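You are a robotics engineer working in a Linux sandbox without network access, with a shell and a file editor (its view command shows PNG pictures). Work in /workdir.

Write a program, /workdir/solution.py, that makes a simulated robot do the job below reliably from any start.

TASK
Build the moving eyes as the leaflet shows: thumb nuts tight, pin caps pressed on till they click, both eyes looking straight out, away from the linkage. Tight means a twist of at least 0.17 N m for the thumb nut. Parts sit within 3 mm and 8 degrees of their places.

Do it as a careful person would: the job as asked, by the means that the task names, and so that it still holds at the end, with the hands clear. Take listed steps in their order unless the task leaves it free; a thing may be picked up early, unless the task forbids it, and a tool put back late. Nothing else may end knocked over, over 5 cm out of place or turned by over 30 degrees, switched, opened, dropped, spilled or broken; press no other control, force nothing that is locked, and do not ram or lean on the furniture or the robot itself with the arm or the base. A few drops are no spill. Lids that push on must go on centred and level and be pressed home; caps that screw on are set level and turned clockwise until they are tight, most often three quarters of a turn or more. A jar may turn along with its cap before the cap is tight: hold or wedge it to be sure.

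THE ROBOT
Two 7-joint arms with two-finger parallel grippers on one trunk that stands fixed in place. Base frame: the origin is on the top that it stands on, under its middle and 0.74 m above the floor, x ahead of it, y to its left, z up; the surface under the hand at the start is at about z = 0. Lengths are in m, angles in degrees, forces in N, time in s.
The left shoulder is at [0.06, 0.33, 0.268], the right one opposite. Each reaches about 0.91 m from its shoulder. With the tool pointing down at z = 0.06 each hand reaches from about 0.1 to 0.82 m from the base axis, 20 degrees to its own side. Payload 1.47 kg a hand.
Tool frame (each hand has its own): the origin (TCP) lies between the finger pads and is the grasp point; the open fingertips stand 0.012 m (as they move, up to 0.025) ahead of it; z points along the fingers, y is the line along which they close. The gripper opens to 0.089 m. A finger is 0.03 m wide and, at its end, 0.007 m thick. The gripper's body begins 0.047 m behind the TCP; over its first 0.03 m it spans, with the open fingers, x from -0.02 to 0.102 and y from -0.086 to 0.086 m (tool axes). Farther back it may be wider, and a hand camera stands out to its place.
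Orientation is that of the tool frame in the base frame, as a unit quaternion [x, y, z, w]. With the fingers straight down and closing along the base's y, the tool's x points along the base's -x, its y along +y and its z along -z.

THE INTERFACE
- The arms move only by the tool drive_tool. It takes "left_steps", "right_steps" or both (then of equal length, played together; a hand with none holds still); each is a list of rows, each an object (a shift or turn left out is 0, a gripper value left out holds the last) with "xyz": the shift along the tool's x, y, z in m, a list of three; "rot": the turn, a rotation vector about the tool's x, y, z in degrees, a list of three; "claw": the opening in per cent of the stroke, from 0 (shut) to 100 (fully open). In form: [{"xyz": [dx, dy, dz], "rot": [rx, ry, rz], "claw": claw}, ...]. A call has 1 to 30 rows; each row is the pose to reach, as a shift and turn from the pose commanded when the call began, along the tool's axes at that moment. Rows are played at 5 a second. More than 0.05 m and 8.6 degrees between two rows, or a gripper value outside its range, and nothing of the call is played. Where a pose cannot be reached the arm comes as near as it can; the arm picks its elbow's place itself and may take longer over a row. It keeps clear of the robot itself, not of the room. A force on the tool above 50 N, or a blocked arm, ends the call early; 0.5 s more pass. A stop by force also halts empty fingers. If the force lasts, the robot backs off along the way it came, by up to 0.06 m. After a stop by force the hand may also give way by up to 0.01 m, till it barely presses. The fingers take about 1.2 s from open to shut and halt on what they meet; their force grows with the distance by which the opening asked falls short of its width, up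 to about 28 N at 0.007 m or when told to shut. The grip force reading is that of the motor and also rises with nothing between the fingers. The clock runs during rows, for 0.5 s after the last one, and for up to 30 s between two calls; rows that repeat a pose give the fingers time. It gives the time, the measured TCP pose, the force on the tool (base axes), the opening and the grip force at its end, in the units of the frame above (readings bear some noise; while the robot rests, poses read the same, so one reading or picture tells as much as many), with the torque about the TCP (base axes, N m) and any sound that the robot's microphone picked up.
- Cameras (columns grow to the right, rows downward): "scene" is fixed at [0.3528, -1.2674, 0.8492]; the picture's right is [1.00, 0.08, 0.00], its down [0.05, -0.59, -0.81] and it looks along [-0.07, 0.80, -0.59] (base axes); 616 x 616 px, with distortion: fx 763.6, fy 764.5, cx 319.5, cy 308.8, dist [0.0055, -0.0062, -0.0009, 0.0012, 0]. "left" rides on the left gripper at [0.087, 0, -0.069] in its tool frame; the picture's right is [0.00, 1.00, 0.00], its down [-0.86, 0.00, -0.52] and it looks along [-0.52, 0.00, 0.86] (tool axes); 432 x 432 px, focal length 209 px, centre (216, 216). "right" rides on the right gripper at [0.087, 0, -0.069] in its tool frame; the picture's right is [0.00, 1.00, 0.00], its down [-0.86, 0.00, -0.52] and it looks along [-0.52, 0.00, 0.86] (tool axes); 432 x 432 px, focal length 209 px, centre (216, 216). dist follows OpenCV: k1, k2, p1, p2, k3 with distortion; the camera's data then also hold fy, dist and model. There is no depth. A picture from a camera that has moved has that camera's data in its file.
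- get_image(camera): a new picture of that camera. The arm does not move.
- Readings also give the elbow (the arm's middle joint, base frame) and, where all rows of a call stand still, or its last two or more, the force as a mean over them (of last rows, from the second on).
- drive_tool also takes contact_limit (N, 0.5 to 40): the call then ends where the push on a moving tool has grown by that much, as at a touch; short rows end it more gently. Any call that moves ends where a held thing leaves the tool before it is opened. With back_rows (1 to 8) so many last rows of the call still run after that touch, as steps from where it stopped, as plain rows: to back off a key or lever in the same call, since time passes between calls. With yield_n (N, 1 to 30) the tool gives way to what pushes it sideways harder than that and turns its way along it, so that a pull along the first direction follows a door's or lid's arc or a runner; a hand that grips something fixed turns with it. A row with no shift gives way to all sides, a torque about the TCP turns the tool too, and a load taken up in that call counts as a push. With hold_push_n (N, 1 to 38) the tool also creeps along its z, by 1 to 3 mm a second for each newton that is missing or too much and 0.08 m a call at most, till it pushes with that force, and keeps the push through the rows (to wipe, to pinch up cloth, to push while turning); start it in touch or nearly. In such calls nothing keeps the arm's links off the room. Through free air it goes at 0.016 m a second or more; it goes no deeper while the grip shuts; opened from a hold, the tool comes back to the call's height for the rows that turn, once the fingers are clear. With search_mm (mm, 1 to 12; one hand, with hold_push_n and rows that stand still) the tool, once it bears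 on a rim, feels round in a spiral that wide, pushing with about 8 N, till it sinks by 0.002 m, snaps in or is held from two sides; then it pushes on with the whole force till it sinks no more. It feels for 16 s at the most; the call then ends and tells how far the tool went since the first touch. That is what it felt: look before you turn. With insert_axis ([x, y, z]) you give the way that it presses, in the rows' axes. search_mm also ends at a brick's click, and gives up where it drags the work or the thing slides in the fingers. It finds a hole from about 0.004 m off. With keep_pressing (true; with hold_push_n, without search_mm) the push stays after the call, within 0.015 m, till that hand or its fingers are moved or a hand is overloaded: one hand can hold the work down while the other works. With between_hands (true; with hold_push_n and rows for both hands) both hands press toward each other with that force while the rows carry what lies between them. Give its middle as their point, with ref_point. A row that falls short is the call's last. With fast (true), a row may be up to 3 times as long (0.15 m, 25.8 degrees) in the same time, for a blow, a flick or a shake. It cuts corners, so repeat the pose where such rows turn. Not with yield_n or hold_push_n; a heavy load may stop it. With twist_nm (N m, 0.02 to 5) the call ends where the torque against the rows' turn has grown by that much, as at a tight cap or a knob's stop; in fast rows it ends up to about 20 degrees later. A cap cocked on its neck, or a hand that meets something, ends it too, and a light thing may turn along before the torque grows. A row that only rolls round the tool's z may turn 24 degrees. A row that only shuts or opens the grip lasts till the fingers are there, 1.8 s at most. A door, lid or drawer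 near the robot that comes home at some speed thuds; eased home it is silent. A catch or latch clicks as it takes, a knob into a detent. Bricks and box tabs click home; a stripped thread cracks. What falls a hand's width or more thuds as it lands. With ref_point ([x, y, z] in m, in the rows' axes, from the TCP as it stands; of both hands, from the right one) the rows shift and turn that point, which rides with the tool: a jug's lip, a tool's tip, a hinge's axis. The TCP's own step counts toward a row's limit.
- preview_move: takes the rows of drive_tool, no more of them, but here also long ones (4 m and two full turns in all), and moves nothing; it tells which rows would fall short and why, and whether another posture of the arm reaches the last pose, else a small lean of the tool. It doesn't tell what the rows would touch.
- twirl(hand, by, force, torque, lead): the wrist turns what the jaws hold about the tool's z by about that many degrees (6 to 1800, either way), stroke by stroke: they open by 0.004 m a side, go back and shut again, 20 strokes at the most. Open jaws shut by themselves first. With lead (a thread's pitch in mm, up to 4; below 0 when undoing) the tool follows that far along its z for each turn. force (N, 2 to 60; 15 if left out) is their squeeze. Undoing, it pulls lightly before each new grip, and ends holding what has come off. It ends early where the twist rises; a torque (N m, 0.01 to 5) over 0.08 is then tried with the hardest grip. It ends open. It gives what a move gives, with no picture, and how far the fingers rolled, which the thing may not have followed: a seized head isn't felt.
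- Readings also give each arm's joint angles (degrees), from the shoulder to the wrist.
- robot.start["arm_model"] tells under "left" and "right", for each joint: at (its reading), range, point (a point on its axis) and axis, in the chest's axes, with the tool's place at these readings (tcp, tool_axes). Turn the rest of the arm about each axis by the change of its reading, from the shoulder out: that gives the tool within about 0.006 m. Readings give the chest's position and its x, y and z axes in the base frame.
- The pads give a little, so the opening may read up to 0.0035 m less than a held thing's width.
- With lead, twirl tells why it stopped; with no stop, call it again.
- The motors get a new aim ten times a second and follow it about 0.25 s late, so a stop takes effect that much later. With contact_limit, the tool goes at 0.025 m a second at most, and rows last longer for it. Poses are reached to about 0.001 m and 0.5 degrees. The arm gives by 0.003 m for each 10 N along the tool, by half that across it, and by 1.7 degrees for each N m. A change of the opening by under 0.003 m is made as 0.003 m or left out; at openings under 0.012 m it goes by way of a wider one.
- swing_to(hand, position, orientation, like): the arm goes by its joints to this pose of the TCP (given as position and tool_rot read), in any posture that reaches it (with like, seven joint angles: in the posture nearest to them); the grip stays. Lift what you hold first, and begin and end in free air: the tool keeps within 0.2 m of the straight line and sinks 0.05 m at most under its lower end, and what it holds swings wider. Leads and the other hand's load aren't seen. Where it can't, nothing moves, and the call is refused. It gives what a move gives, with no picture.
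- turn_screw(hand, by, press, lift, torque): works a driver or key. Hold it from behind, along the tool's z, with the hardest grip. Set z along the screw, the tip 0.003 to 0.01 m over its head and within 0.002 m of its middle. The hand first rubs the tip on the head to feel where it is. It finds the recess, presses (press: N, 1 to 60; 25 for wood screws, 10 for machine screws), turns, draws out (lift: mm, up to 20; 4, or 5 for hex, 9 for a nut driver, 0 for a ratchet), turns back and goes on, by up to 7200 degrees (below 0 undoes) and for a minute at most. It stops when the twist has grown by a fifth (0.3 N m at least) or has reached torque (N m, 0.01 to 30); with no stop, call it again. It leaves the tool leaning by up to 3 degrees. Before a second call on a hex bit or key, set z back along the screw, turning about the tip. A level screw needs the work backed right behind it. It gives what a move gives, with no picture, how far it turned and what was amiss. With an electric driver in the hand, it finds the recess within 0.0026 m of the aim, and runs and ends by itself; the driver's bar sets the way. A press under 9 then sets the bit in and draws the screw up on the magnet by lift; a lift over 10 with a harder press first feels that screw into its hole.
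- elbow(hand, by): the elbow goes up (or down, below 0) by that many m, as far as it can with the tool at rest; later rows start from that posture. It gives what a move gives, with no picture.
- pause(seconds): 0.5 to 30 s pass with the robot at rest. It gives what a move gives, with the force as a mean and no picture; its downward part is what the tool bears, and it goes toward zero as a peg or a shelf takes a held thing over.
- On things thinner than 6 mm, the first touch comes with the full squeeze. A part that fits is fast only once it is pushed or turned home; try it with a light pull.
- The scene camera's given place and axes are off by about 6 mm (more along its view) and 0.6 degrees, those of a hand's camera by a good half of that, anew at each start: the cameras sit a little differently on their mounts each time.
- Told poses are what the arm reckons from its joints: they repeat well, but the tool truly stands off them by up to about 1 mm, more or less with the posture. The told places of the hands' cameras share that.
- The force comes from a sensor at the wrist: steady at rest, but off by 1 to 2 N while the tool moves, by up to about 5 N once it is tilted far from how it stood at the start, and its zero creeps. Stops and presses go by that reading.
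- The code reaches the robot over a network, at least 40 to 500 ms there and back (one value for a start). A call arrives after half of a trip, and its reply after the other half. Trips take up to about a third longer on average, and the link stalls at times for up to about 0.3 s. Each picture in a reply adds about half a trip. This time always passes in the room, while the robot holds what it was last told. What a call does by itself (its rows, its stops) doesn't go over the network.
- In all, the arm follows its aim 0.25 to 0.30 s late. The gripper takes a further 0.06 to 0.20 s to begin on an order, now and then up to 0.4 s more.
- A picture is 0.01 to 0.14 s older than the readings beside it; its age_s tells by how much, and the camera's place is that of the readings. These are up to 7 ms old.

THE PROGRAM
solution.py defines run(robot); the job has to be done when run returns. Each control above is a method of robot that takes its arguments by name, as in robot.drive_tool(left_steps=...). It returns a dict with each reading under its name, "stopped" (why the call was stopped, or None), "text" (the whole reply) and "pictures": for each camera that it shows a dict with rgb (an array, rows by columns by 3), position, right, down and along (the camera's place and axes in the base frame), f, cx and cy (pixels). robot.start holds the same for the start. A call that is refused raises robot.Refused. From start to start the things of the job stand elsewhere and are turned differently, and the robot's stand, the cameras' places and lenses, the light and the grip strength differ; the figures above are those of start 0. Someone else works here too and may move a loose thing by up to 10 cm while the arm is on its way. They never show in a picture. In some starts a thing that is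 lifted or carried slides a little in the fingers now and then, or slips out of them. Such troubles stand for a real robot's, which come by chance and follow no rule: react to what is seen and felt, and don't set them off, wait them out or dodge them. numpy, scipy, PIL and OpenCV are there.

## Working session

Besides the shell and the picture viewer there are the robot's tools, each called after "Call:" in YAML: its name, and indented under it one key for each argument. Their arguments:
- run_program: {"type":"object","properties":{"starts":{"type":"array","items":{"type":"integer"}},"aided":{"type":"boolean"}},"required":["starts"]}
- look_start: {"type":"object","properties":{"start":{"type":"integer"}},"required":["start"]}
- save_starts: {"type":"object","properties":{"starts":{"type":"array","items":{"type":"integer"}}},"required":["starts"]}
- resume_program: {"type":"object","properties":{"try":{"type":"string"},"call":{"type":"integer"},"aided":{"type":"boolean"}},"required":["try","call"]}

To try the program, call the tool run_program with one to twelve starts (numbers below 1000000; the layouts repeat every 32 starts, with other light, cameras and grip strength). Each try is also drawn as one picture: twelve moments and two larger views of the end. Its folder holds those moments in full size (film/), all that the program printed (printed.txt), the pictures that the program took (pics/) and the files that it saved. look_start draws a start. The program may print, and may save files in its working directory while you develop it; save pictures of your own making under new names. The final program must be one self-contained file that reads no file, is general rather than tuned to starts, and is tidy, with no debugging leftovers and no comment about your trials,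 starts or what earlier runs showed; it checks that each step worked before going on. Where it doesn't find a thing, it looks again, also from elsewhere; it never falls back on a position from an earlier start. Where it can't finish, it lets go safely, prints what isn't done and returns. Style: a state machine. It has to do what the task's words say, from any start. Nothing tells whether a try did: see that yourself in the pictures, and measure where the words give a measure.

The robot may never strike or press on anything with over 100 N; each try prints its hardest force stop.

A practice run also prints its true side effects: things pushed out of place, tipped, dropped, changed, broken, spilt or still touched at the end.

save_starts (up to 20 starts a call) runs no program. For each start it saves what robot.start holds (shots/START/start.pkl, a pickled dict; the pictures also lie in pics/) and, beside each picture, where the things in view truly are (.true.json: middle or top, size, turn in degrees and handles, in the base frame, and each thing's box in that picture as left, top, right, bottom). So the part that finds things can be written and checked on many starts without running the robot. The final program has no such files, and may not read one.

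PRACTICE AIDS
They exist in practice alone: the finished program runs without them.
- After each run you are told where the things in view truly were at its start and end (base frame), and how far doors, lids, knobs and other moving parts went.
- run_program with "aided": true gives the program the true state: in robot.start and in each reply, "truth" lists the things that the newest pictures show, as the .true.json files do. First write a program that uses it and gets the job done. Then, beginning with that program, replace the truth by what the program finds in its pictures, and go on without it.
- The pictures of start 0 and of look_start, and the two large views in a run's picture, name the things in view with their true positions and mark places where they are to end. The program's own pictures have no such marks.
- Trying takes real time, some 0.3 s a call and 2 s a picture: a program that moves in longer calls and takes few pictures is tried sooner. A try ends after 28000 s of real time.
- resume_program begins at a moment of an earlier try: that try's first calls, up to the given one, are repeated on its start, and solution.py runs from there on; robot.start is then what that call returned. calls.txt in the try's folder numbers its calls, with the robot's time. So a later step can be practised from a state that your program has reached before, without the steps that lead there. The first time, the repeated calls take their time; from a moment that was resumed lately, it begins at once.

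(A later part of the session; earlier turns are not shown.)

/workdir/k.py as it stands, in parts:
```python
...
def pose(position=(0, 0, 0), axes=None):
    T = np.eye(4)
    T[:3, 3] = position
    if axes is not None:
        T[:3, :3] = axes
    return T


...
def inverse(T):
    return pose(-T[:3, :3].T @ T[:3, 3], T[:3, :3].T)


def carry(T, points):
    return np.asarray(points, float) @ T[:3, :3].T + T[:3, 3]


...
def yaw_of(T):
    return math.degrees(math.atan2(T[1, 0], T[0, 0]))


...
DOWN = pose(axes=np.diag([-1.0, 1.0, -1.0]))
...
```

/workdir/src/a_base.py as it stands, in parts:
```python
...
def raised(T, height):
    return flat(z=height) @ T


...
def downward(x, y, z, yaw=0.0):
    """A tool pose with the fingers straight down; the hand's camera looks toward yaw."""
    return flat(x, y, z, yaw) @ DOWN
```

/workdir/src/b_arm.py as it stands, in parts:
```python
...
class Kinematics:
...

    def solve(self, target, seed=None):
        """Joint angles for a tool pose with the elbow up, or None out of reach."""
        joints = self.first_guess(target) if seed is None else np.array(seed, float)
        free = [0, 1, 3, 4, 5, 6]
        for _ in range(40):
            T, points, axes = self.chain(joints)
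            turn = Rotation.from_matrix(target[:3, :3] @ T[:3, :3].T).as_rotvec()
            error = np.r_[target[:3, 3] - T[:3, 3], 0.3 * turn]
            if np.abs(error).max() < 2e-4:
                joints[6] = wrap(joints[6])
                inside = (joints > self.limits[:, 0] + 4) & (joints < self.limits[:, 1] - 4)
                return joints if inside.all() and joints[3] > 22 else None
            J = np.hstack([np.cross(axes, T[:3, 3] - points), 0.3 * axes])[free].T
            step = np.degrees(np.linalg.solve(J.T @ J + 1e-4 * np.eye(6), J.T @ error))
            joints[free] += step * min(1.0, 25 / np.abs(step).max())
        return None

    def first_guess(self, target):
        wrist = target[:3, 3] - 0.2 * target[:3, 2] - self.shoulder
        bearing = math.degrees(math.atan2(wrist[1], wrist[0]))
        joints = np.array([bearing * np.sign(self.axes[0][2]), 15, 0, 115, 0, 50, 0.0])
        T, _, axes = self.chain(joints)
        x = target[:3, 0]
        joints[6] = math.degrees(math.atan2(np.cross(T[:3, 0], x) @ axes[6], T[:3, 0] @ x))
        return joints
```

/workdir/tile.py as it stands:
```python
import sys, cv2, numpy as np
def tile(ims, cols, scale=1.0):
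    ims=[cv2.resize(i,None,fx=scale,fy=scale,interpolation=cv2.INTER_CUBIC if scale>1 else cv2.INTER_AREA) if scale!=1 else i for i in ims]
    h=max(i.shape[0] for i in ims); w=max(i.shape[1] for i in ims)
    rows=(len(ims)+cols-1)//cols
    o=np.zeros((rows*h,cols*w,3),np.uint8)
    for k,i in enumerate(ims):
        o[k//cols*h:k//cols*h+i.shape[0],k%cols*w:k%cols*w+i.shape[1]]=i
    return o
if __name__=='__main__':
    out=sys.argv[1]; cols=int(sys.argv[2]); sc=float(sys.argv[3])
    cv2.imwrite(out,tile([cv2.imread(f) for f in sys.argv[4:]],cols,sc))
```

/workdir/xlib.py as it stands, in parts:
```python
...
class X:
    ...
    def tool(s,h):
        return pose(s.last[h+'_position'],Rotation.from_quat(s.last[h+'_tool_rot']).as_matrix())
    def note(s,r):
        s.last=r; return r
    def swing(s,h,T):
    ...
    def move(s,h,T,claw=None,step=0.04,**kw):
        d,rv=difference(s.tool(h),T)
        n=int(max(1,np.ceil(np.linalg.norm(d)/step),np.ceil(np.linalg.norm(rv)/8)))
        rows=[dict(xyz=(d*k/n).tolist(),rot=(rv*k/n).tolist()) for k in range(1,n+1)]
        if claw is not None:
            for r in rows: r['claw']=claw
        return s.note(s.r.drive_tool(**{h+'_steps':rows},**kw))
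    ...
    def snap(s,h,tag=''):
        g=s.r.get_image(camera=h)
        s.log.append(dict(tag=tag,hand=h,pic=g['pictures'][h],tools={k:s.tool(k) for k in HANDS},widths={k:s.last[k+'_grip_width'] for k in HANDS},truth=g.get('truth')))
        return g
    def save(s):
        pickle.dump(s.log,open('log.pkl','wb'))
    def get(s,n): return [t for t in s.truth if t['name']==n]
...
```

Call:
run_program:
  starts: [13]

```text
start 13: the program ran to its end; ended at 69 s after 54 calls; force stops 0; side effects: none; picture: runs/007_start13/film.png
truly, at the start (base frame, m): eye drive plate middle [0.346, -0.149, 0.024], turned -90.0 degrees; white spacer middle [0.33, 0.034, 0.009], turned 32.0 degrees; blue eye lever middle [0.163, -0.157, 0.013], turned 46.0 degrees; eyeball middle [0.484, -0.239, 0.017], turned 43.0 degrees; white spacer middle [0.447, 0.146, 0.009], turned -122.0 degrees; blue eye lever middle [0.466, 0.006, 0.013], turned -84.0 degrees; eyeball middle [0.541, 0.118, 0.017], turned 109.0 degrees; gear motor middle [0.168, -0.282, 0.017], turned -83.0 degrees; motor strap middle [0.494, -0.097, 0.004], turned 80.0 degrees; orange crank wheel middle [0.408, -0.35, 0.014], turned -24.0 degrees; red tie bar middle [0.251, 0.133, 0.012], turned 89.0 degrees; green link middle [0.477, -0.379, 0.004], turned -75.0 degrees; thumb nut middle [0.364, -0.411, 0.007], turned -14.0 degrees; thumb nut middle [0.59, -0.412, 0.007], turned -148.0 degrees; pin cap middle [0.381, 0.07, 0.007], turned 169.0 degrees; pin cap middle [0.395, 0.215, 0.007], turned -164.0 degrees
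truly, at the end (base frame, m): eye drive plate middle [0.346, -0.149, 0.024], turned -90.0 degrees; white spacer middle [0.33, 0.034, 0.009], turned 32.0 degrees; blue eye lever middle [0.163, -0.157, 0.013], turned 46.0 degrees; white spacer middle [0.447, 0.146, 0.009], turned -122.0 degrees; blue eye lever middle [0.466, 0.006, 0.013], turned -84.0 degrees; eyeball middle [0.541, 0.118, 0.017], turned 109.0 degrees; gear motor middle [0.168, -0.282, 0.017], turned -83.0 degrees; motor strap middle [0.494, -0.097, 0.004], turned 80.0 degrees; red tie bar middle [0.251, 0.133, 0.012], turned 89.0 degrees; thumb nut middle [0.59, -0.412, 0.007], turned -148.0 degrees; pin cap middle [0.381, 0.07, 0.007], turned 169.0 degrees; pin cap middle [0.395, 0.215, 0.007], turned -164.0 degrees; leaflet middle [0.627, -0.15, 0.133], turned -89.0 degrees; black tray middle [0.277, 0.535, 0.009], turned -90.0 degrees
 0.2682]
chest axes: [[1.0, 0.0001, 0.0], [-0.0001, 1.0, 0.0], [0.0, 0.0, 1.0]]
no ik right [ 0.3  -0.45  0.3 ]
0.089 0.0888 [0.3011, 0.3997, 0.0123] [0.0, 0.1, 0.7] stopped in row 10 (left hand): the force on the tool changed by as much as was asked; the commanded pose now lies on the row's line, as far along as the tool got 14.5
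0.06 0.0601 [0.3011, 0.4003, 0.0212] [0.6, 0.0, 0.3] stopped in row 7 (left hand): the force on the tool changed by as much as was asked; the commanded pose now lies on the row's line, as far along as the tool got 20.0
0.04 0.04 [0.3006, 0.3997, 0.0241] [0.4, 0.4, 0.5] stopped in row 6 (left hand): the force on the tool changed by as much as was asked; the commanded pose now lies on the row's line, as far along as the tool got 24.9
0.028 0.028 [0.3002, 0.4005, 0.0252] [0.1, 0.2, 0.5] stopped in row 5 (left hand): the force on the tool changed by as much as was asked; the commanded pose now lies on the row's line, as far along as the tool got 29.6
0.018 0.0181 [0.3, 0.3998, 0.0252] [-0.1, 0.4, 0.3] stopped in row 5 (left hand): the force on the tool changed by as much as was asked; the commanded pose now lies on the row's line, as far along as the tool got 34.3
0.012 0.012 [0.2994, 0.4007, 0.0251] [-0.1, 0.3, 0.6] stopped in row 6 (left hand): the force on the tool changed by as much as was asked; the commanded pose now lies on the row's line, as far along as the tool got 39.1
0.0 0.0 [0.2998, 0.4004, 0.0243] [-0.2, 0.3, 0.3] stopped in row 5 (left hand): the force on the tool changed by as much as was asked; the commanded pose now lies on the row's line, as far along as the tool got 43.8
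t: 69.2
left_position: [0.3004, 0.1501, 0.1498]
left_tool_rot: [-0.706, 0.708, 0.001, 0.001]
left_ft_force: [0.1, 0.3, 0.0]
left_mean force: [0.16, 0.2, 0.07]
left_torque: [-0.06, 0.01, 0.0]
left_grip_width: 0.0176
left_gripper_force: 0.1
left_joint angles: [36.5, -27.9, 0.4, 156.8, 0.0, 51.2, -53.3]
left_elbow: [-0.0129, 0.3841, 0.552]
right_position: [0.3003, -0.0399, 0.2778]
right_tool_rot: [-0.646, 0.649, 0.286, 0.283]
right_ft_force: [-0.7, -0.1, -0.5]
right_mean force: [-0.8, -0.06, -0.32]
right_torque: [0.06, -0.06, -0.08]
right_grip_width: 0.0888
right_gripper_force: 0.1
right_joint angles: [33.9, -39.1, -0.5, 155.7, 55.0, 48.2, 90.8]
right_elbow: [-0.0591, -0.411, 0.5279]
left joints allow a turn about the tool's z of: [170.0, -280.0]
chest position: [-0.0, -0.0001, 0.2682]
chest axes: [[1.0, 0.0, 0.0], [0.0, 1.0, 0.0], [0.0, 0.0, 1.0]]
```

```bash
cd /workdir; ls runs/007_start13; python3 - <<'EOF'
from k import *
import pickle
from tile import tile
np.set_printoptions(precision=4,suppress=True,linewidth=200)
L=pickle.load(open('runs/007_start13/log.pkl','rb'))
ims=[]
for e in L:
    p=e['pic']; C=pose(p['position'],np.array([p['right'],p['down'],p['along']]).T)
    M=inverse(e['tools'][e['hand']])@C
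    print(e['hand'],M[:3,3],M[:3,2],M[:3,0],p['age_s'])
    im=p['rgb'][...,::-1].copy()
    if e['tag']=='gripper':
        im=cv2.resize(im[:300,66:366],None,fx=2.88,fy=2.88,interpolation=cv2.INTER_CUBIC)
        T=e['tools']['left']
        ax=0 if abs(T[1,0])<0.5 else 1
        for a in np.arange(-0.12,0.121,0.02):
            for z in np.arange(-0.26,0.03,0.02):
                P=np.zeros(3);P[ax]=a;P[2]=z
                c=carry(inverse(C)@T,P); u=(216+209*c[0]/c[2]-66)*2.88; v=(216+209*c[1]/c[2])*2.88
                cv2.circle(im,(int(u),int(v)),4 if abs(a)<1e-6 and abs(z)<1e-6 else 1,(0,255,255),-1)
        im=cv2.rotate(im,cv2.ROTATE_180)
    ims.append(im)
cv2.imwrite('tmp/a.png',tile([ims[i] for i in (0,2,3,4)],4))
cv2.imwrite('tmp/b.png',tile([ims[i] for i in (9,11)],2))
cv2.imwrite('tmp/a.png',np.vstack([cv2.imread('tmp/a.png'),cv2.imread('tmp/b.png')]))
EOF
```

```text
calls.txt
film
film.png
log.pkl
pics
printed.txt
solution.py
left [ 0.0865 -0.0003 -0.0694] [-0.5161 -0.0005  0.8565] [-0.0003  1.      0.0004] 0.025
left [ 0.0865 -0.0006 -0.0692] [-0.5166  0.0002  0.8562] [0.0004 1.     0.    ] 0.03
left [ 0.0866 -0.0002 -0.0694] [-0.517  -0.001   0.8559] [-0.0012  1.      0.0005] 0.025
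left [ 0.0869 -0.     -0.0694] [-0.5162 -0.0006  0.8565] [-0.0016  1.     -0.0003] 0.017
left [ 0.0868 -0.0003 -0.0694] [-0.5164 -0.0008  0.8563] [-0.      1.      0.0008] 0.027
left [ 0.0867 -0.0003 -0.0695] [-0.5167  0.0006  0.8562] [-0.0004  1.     -0.0009] 0.043
left [ 0.0864 -0.0007 -0.0692] [-0.5153  0.0008  0.857 ] [ 0.0002  1.     -0.0008] 0.039
right [ 0.0873  0.0005 -0.0713] [-0.5167 -0.0007  0.8562] [-0.0009  1.      0.0004] 0.025
right [ 0.0873  0.0005 -0.0713] [-0.5167 -0.0007  0.8562] [-0.0009  1.      0.0003] 0.023
right [ 0.0873  0.0005 -0.0713] [-0.5167 -0.0007  0.8562] [-0.0009  1.      0.0003] 0.042
right [ 0.0873  0.0005 -0.0713] [-0.5167 -0.0007  0.8562] [-0.001   1.      0.0003] 0.026
right [ 0.0873  0.0005 -0.0713] [-0.5167 -0.0007  0.8562] [-0.0009  1.      0.0004] 0.044
right [ 0.0873  0.0005 -0.0713] [-0.5167 -0.0008  0.8562] [-0.001   1.      0.0003] 0.043
```

View /workdir/tmp/a.png

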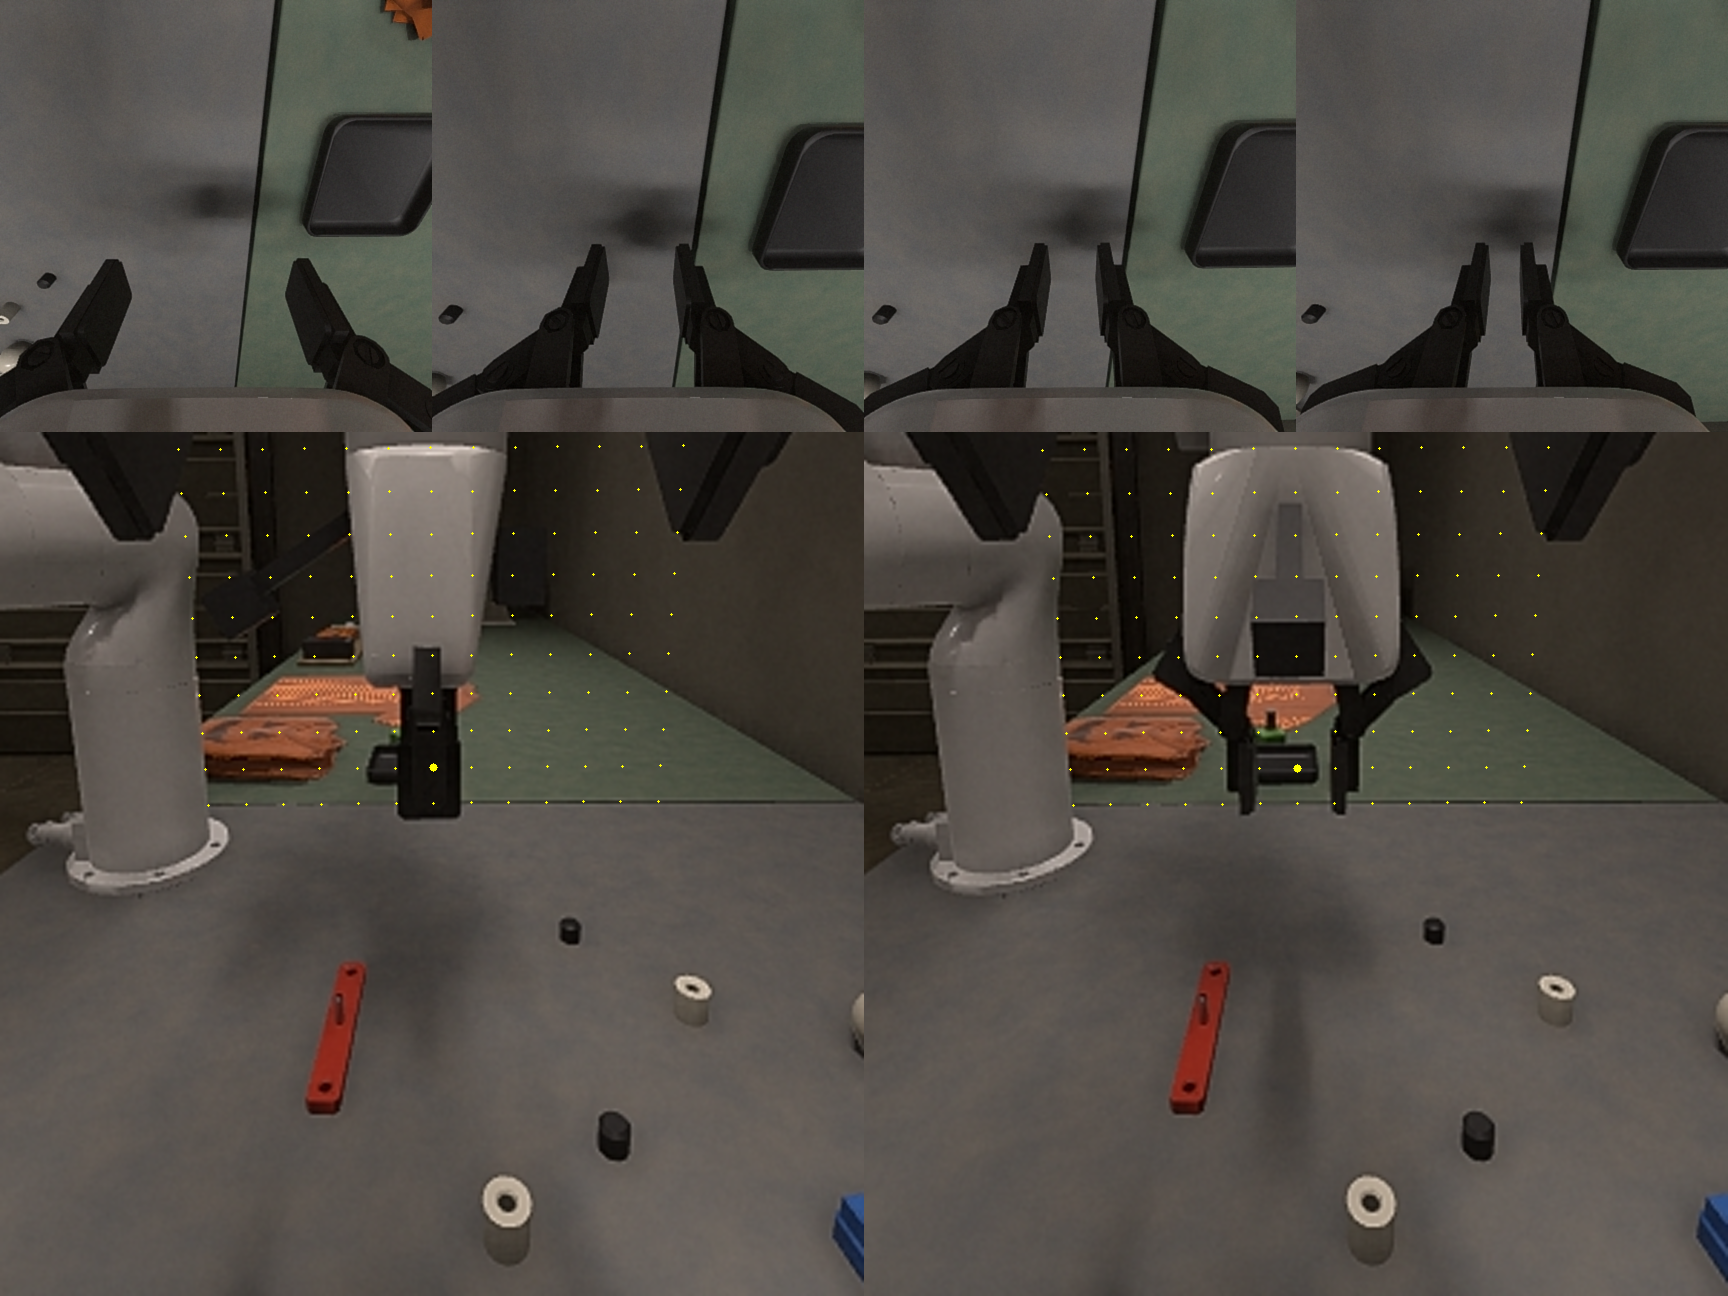

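```bash
cd /workdir; python3 - <<'EOF'
s=open('src/b_arm.py').read()
s=s.replace('''    def solve(self, target, seed=None):
        """Joint angles for a tool pose with the elbow up, or None out of reach."""
        joints = self.first_guess(target) if seed is None else np.array(seed, float)
        free''','''    def solve(self, target):
        """Joint angles for a tool pose, the elbow as upright as it can be; None out of reach."""
        for swivel in (0, 25, -25):
            joints = self.refine(target, self.first_guess(target, swivel))
            if joints is None:
                return None
            if self.slack(joints) > 5:
                return joints
        return None

    def slack(self, joints):
        """Degrees left to the nearest joint limit or to a stretched elbow."""
        return min((joints - self.limits[:, 0]).min(), (self.limits[:, 1] - joints).min(), joints[3] - 24)

    def refine(self, target, joints):
        joints = np.array(joints, float)
        free''')
s=s.replace('''                inside = (joints > self.limits[:, 0] + 4) & (joints < self.limits[:, 1] - 4)
                return joints if inside.all() and joints[3] > 22 else None
''','''                return joints
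''')
s=s.replace("def first_guess(self, target):","def first_guess(self, target, swivel):").replace("[bearing * np.sign(self.axes[0][2]), 15, 0, 115","[bearing * np.sign(self.axes[0][2]) - swivel, 15, swivel, 115")
open('src/b_arm.py','w').write(s)
EOF
cat src/a_base.py src/b_arm.py > k.py
cat > e2.py <<'EOF'
def run(robot):
    x=X(robot)
    try: go(x)
    finally: x.save()
def view(x,h,c,yaw,height,back,tag):
    T=downward(c[0],c[1],height,yaw)@pose((back-0.087,0,0))
    if T[0,3]>0.50+0.4*(height-0.03) or T[0,3]+0.11*T[0,0]>0.53+0.4*(height+0.03): return
    q=x.K[h].solve(T)
    if q is None: return
    cur=x.tool(h)
    if cur[2,3]<0.09: x.move(h,raised(cur,0.095-cur[2,3]))
    if not x.swing(h,raised(T,max(0,0.095-height))): return
    if height<0.095: x.move(h,T)
    x.r.pause(seconds=0.5); x.note(x.r.pause(seconds=0.5))
    g=x.snap(h,tag)
    for t in g['truth']:
        if t['name'] not in SEEN: SEEN.add(t['name']); print(t)
SEEN=set()
def go(x):
    SEEN.update(t['name'] for t in x.truth)
    x.swing('left',downward(0.15,0.6,0.3,40))
    x.swing('right',downward(0.4,-0.45,0.3,10))
    for h,P in (('right',(0.5,-0.6)),('right',(0.55,-0.4))):
        view(x,h,P,20,0.3,0.1,'room'); view(x,h,P,-70,0.3,0.1,'room')
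    P=np.array([0.346,-0.149])
    for yaw in (-150,-100,-50,0,75,130,180):
        view(x,'right',P,yaw,0.13,0.06,'plate')
    for d in ([0.04,-0.07],[0.04,0.06],[-0.04,0.06],[-0.04,-0.02]):
        for yaw in (-90,0,90,180):
            view(x,'right',P+d,yaw,0.068,0.05,'plate')
    def part(h,n,k=0):
        t=x.get(n)[k]
        for yaw,back in ((180,0.01),(180,0.087),(80,0.087),(-60,0.087)):
            view(x,h,t['centre'],yaw,0.05 if n!='eyeball' else 0.06,back,n)
    for n in ('orange crank wheel','green link','thumb nut','motor strap','eyeball'): part('right',n)
    x.move('right',raised(x.tool('right'),0.1)); x.swing('right',downward(0.15,-0.6,0.3,-40))
    for n,k in (('blue eye lever',1),('red tie bar',0),('white spacer',0),('pin cap',1),('gear motor',0)): part('left',n,k)
EOF
cat k.py xlib.py e2.py > solution.py
```

```text
(no output)
```

Call:
run_program:
  starts: [13]
  aided: true

```text
start 13: the program ran to its end; ended at 439 s after 333 calls; force stops 0; side effects: none; picture: runs/008_start13/film.png
truly, at the start (base frame, m): eye drive plate middle [0.346, -0.149, 0.024], turned -90.0 degrees; white spacer middle [0.33, 0.034, 0.009], turned 32.0 degrees; blue eye lever middle [0.163, -0.157, 0.013], turned 46.0 degrees; eyeball middle [0.484, -0.239, 0.017], turned 43.0 degrees; white spacer middle [0.447, 0.146, 0.009], turned -122.0 degrees; blue eye lever middle [0.466, 0.006, 0.013], turned -84.0 degrees; eyeball middle [0.541, 0.118, 0.017], turned 109.0 degrees; gear motor middle [0.168, -0.282, 0.017], turned -83.0 degrees; motor strap middle [0.494, -0.097, 0.004], turned 80.0 degrees; orange crank wheel middle [0.408, -0.35, 0.014], turned -24.0 degrees; red tie bar middle [0.251, 0.133, 0.012], turned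 89.0 degrees; green link middle [0.477, -0.379, 0.004], turned -75.0 degrees; thumb nut middle [0.364, -0.411, 0.007], turned -14.0 degrees; thumb nut middle [0.59, -0.412, 0.007], turned -148.0 degrees; pin cap middle [0.381, 0.07, 0.007], turned 169.0 degrees; pin cap middle [0.395, 0.215, 0.007], turned -164.0 degrees
truly, at the end (base frame, m): eye drive plate middle [0.346, -0.149, 0.024], turned -90.0 degrees; white spacer middle [0.33, 0.034, 0.009], turned 32.0 degrees; blue eye lever middle [0.163, -0.157, 0.013], turned 46.0 degrees; eyeball middle [0.484, -0.239, 0.017], turned 43.0 degrees; white spacer middle [0.447, 0.146, 0.009], turned -122.0 degrees; blue eye lever middle [0.466, 0.006, 0.013], turned -84.0 degrees; eyeball middle [0.541, 0.118, 0.017], turned 109.0 degrees; gear motor middle [0.168, -0.282, 0.017], turned -83.0 degrees; motor strap middle [0.494, -0.097, 0.004], turned 80.0 degrees; orange crank wheel middle [0.408, -0.35, 0.014], turned -24.0 degrees; red tie bar middle [0.251, 0.133, 0.012], turned 89.0 degrees; green link middle [0.477, -0.379, 0.004], turned -75.0 degrees; thumb nut middle [0.364, -0.411, 0.007], turned -14.0 degrees; thumb nut middle [0.59, -0.412, 0.007], turned -148.0 degrees; pin cap middle [0.381, 0.07, 0.007], turned 169.0 degrees; pin cap middle [0.395, 0.215, 0.007], turned -164.0 degrees
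swing right (0.001142023889002521, 0.44620403126301333) 8.0 None 1.5
swing right (0.00022090250867771004, 0.12491126691730091) 4.82081534579593 None 6.199999999999996
swing right (0.000601392872266147, 0.1685741726538835) 3.2 None 6.600000000000001
swing right (0.0009486832980505468, 0.0) 6.2 None 2.5
swing right (0.00017320508075684452, 0.11460882805729415) 3.5 None 6.299999999999997
swing right (0.00020000000000000904, 0.16208130496294998) 4.3 None 6.200000000000003
swing right (0.00031622776601685117, 0.11459152082900122) 3.9 None 2.5
swing right (0.0007874007874011827, 0.22921742682830176) 4.1004137540481125 None 6.300000000000011
swing right (0.0004242640687119455, 0.2562340885739326) 3.1 None 3.1000000000000227
swing right (0.0007071067811866144, 0.3150871151174192) 7.61028048824202 None 2.8000000000000114
swing right (0.00024494897427825046, 0.2751778627000216) 11.807232880464404 None 5.099999999999994
swing right (0.0006164414002968927, 0.15072012326662934) 4.5 None 5.100000000000023
swing left (0.00046904157598237243, 0.37092383843304777) 3.4 None 2.8999999999999773
swing left (0.0005744562646537738, 0.27898597269121217) 3.6 None 5.100000000000023
swing left (0.0007874007874011885, 0.2806902870644504) 3.2 None 1.1999999999999886
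swing left (0.000547722557505175, 0.28156753186885936) 3.921644430861569 None 5.100000000000023
swing left (0.0003316624790355359, 0.34266721666926214) 4.9 None 2.7999999999999545
swing left (0.0005385164807134577, 0.1524742469484097) 3.5 None 5.099999999999966
refused left [ 0.091 -0.282  0.095] it found no way there; nothing moved
refused left [ 0.168 -0.282  0.095] it found no way there; nothing moved
refused left [ 0.168 -0.282  0.095] it found no way there; nothing moved
refused left [ 0.168 -0.282  0.095] it found no way there; nothing moved
```

```bash
cd /workdir; python3 - <<'EOF'
from k import *
import pickle,collections
from tile import tile
np.set_printoptions(precision=4,suppress=True,linewidth=200)
L=pickle.load(open('runs/008_start13/log.pkl','rb'))
print(collections.Counter(e['tag'] for e in L))
for i,e in enumerate(L[:30]):
    p=e['pic']; C=pose(p['position'],np.array([p['right'],p['down'],p['along']]).T)
    M=inverse(e['tools'][e['hand']])@C
    if i%3==0: print(i,e['tag'],round(yaw_of(e['tools'][e['hand']]@DOWN)),M[:3,3],M[:3,2],M[:3,0],p['age_s'])
P=[e for e in L if e['tag']=='plate']
cv2.imwrite('tmp/a.png',tile([(255*(P[i]['pic']['rgb'][:330,:,::-1]/200.).clip(0,1)**0.75).astype(np.uint8) for i in (7,8,9,10,15,18)],3,1.4))
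EOF
```

```text
Counter({'plate': 23, 'room': 4, 'orange crank wheel': 4, 'thumb nut': 4, 'white spacer': 4, 'pin cap': 4, 'green link': 3, 'motor strap': 3, 'eyeball': 3, 'blue eye lever': 3, 'red tie bar': 3})
0 room 20 [ 0.0873 -0.0016 -0.0703] [-0.5153  0.0011  0.857 ] [ 0.0014  1.     -0.0005] 0.041
3 room -70 [ 0.085  -0.0008 -0.07  ] [-0.5158  0.      0.8566] [-0.0001  1.     -0.0001] 0.033
6 plate -50 [ 0.0856 -0.0013 -0.0702] [-0.5159  0.0005  0.8567] [0.0013 1.     0.0003] 0.018
9 plate 130 [ 0.0881  0.0012 -0.0701] [-0.518   0.0004  0.8553] [-0.0006  1.     -0.0009] 0.021
12 plate 0 [ 0.0869 -0.0017 -0.0702] [-0.5165  0.0009  0.8562] [ 0.0004  1.     -0.0009] 0.032
15 plate -90 [ 0.0855 -0.0001 -0.07  ] [-0.5167 -0.0014  0.8562] [-0.002   1.      0.0003] 0.02
18 plate -180 [ 0.0864  0.0017 -0.0703] [-0.5168 -0.0004  0.8561] [-0.0012  1.     -0.0002] 0.034
21 plate 90 [ 0.0885  0.0002 -0.0699] [-0.5181  0.0007  0.8553] [-0.      1.     -0.0009] 0.042
24 plate 0 [ 0.087  -0.0013 -0.0702] [-0.5165 -0.0011  0.8563] [-0.0013  1.      0.0005] 0.046
27 orange crank wheel 180 [ 0.0863  0.0015 -0.0701] [-0.5175 -0.0004  0.8556] [-0.0007  1.      0.    ] 0.022
```

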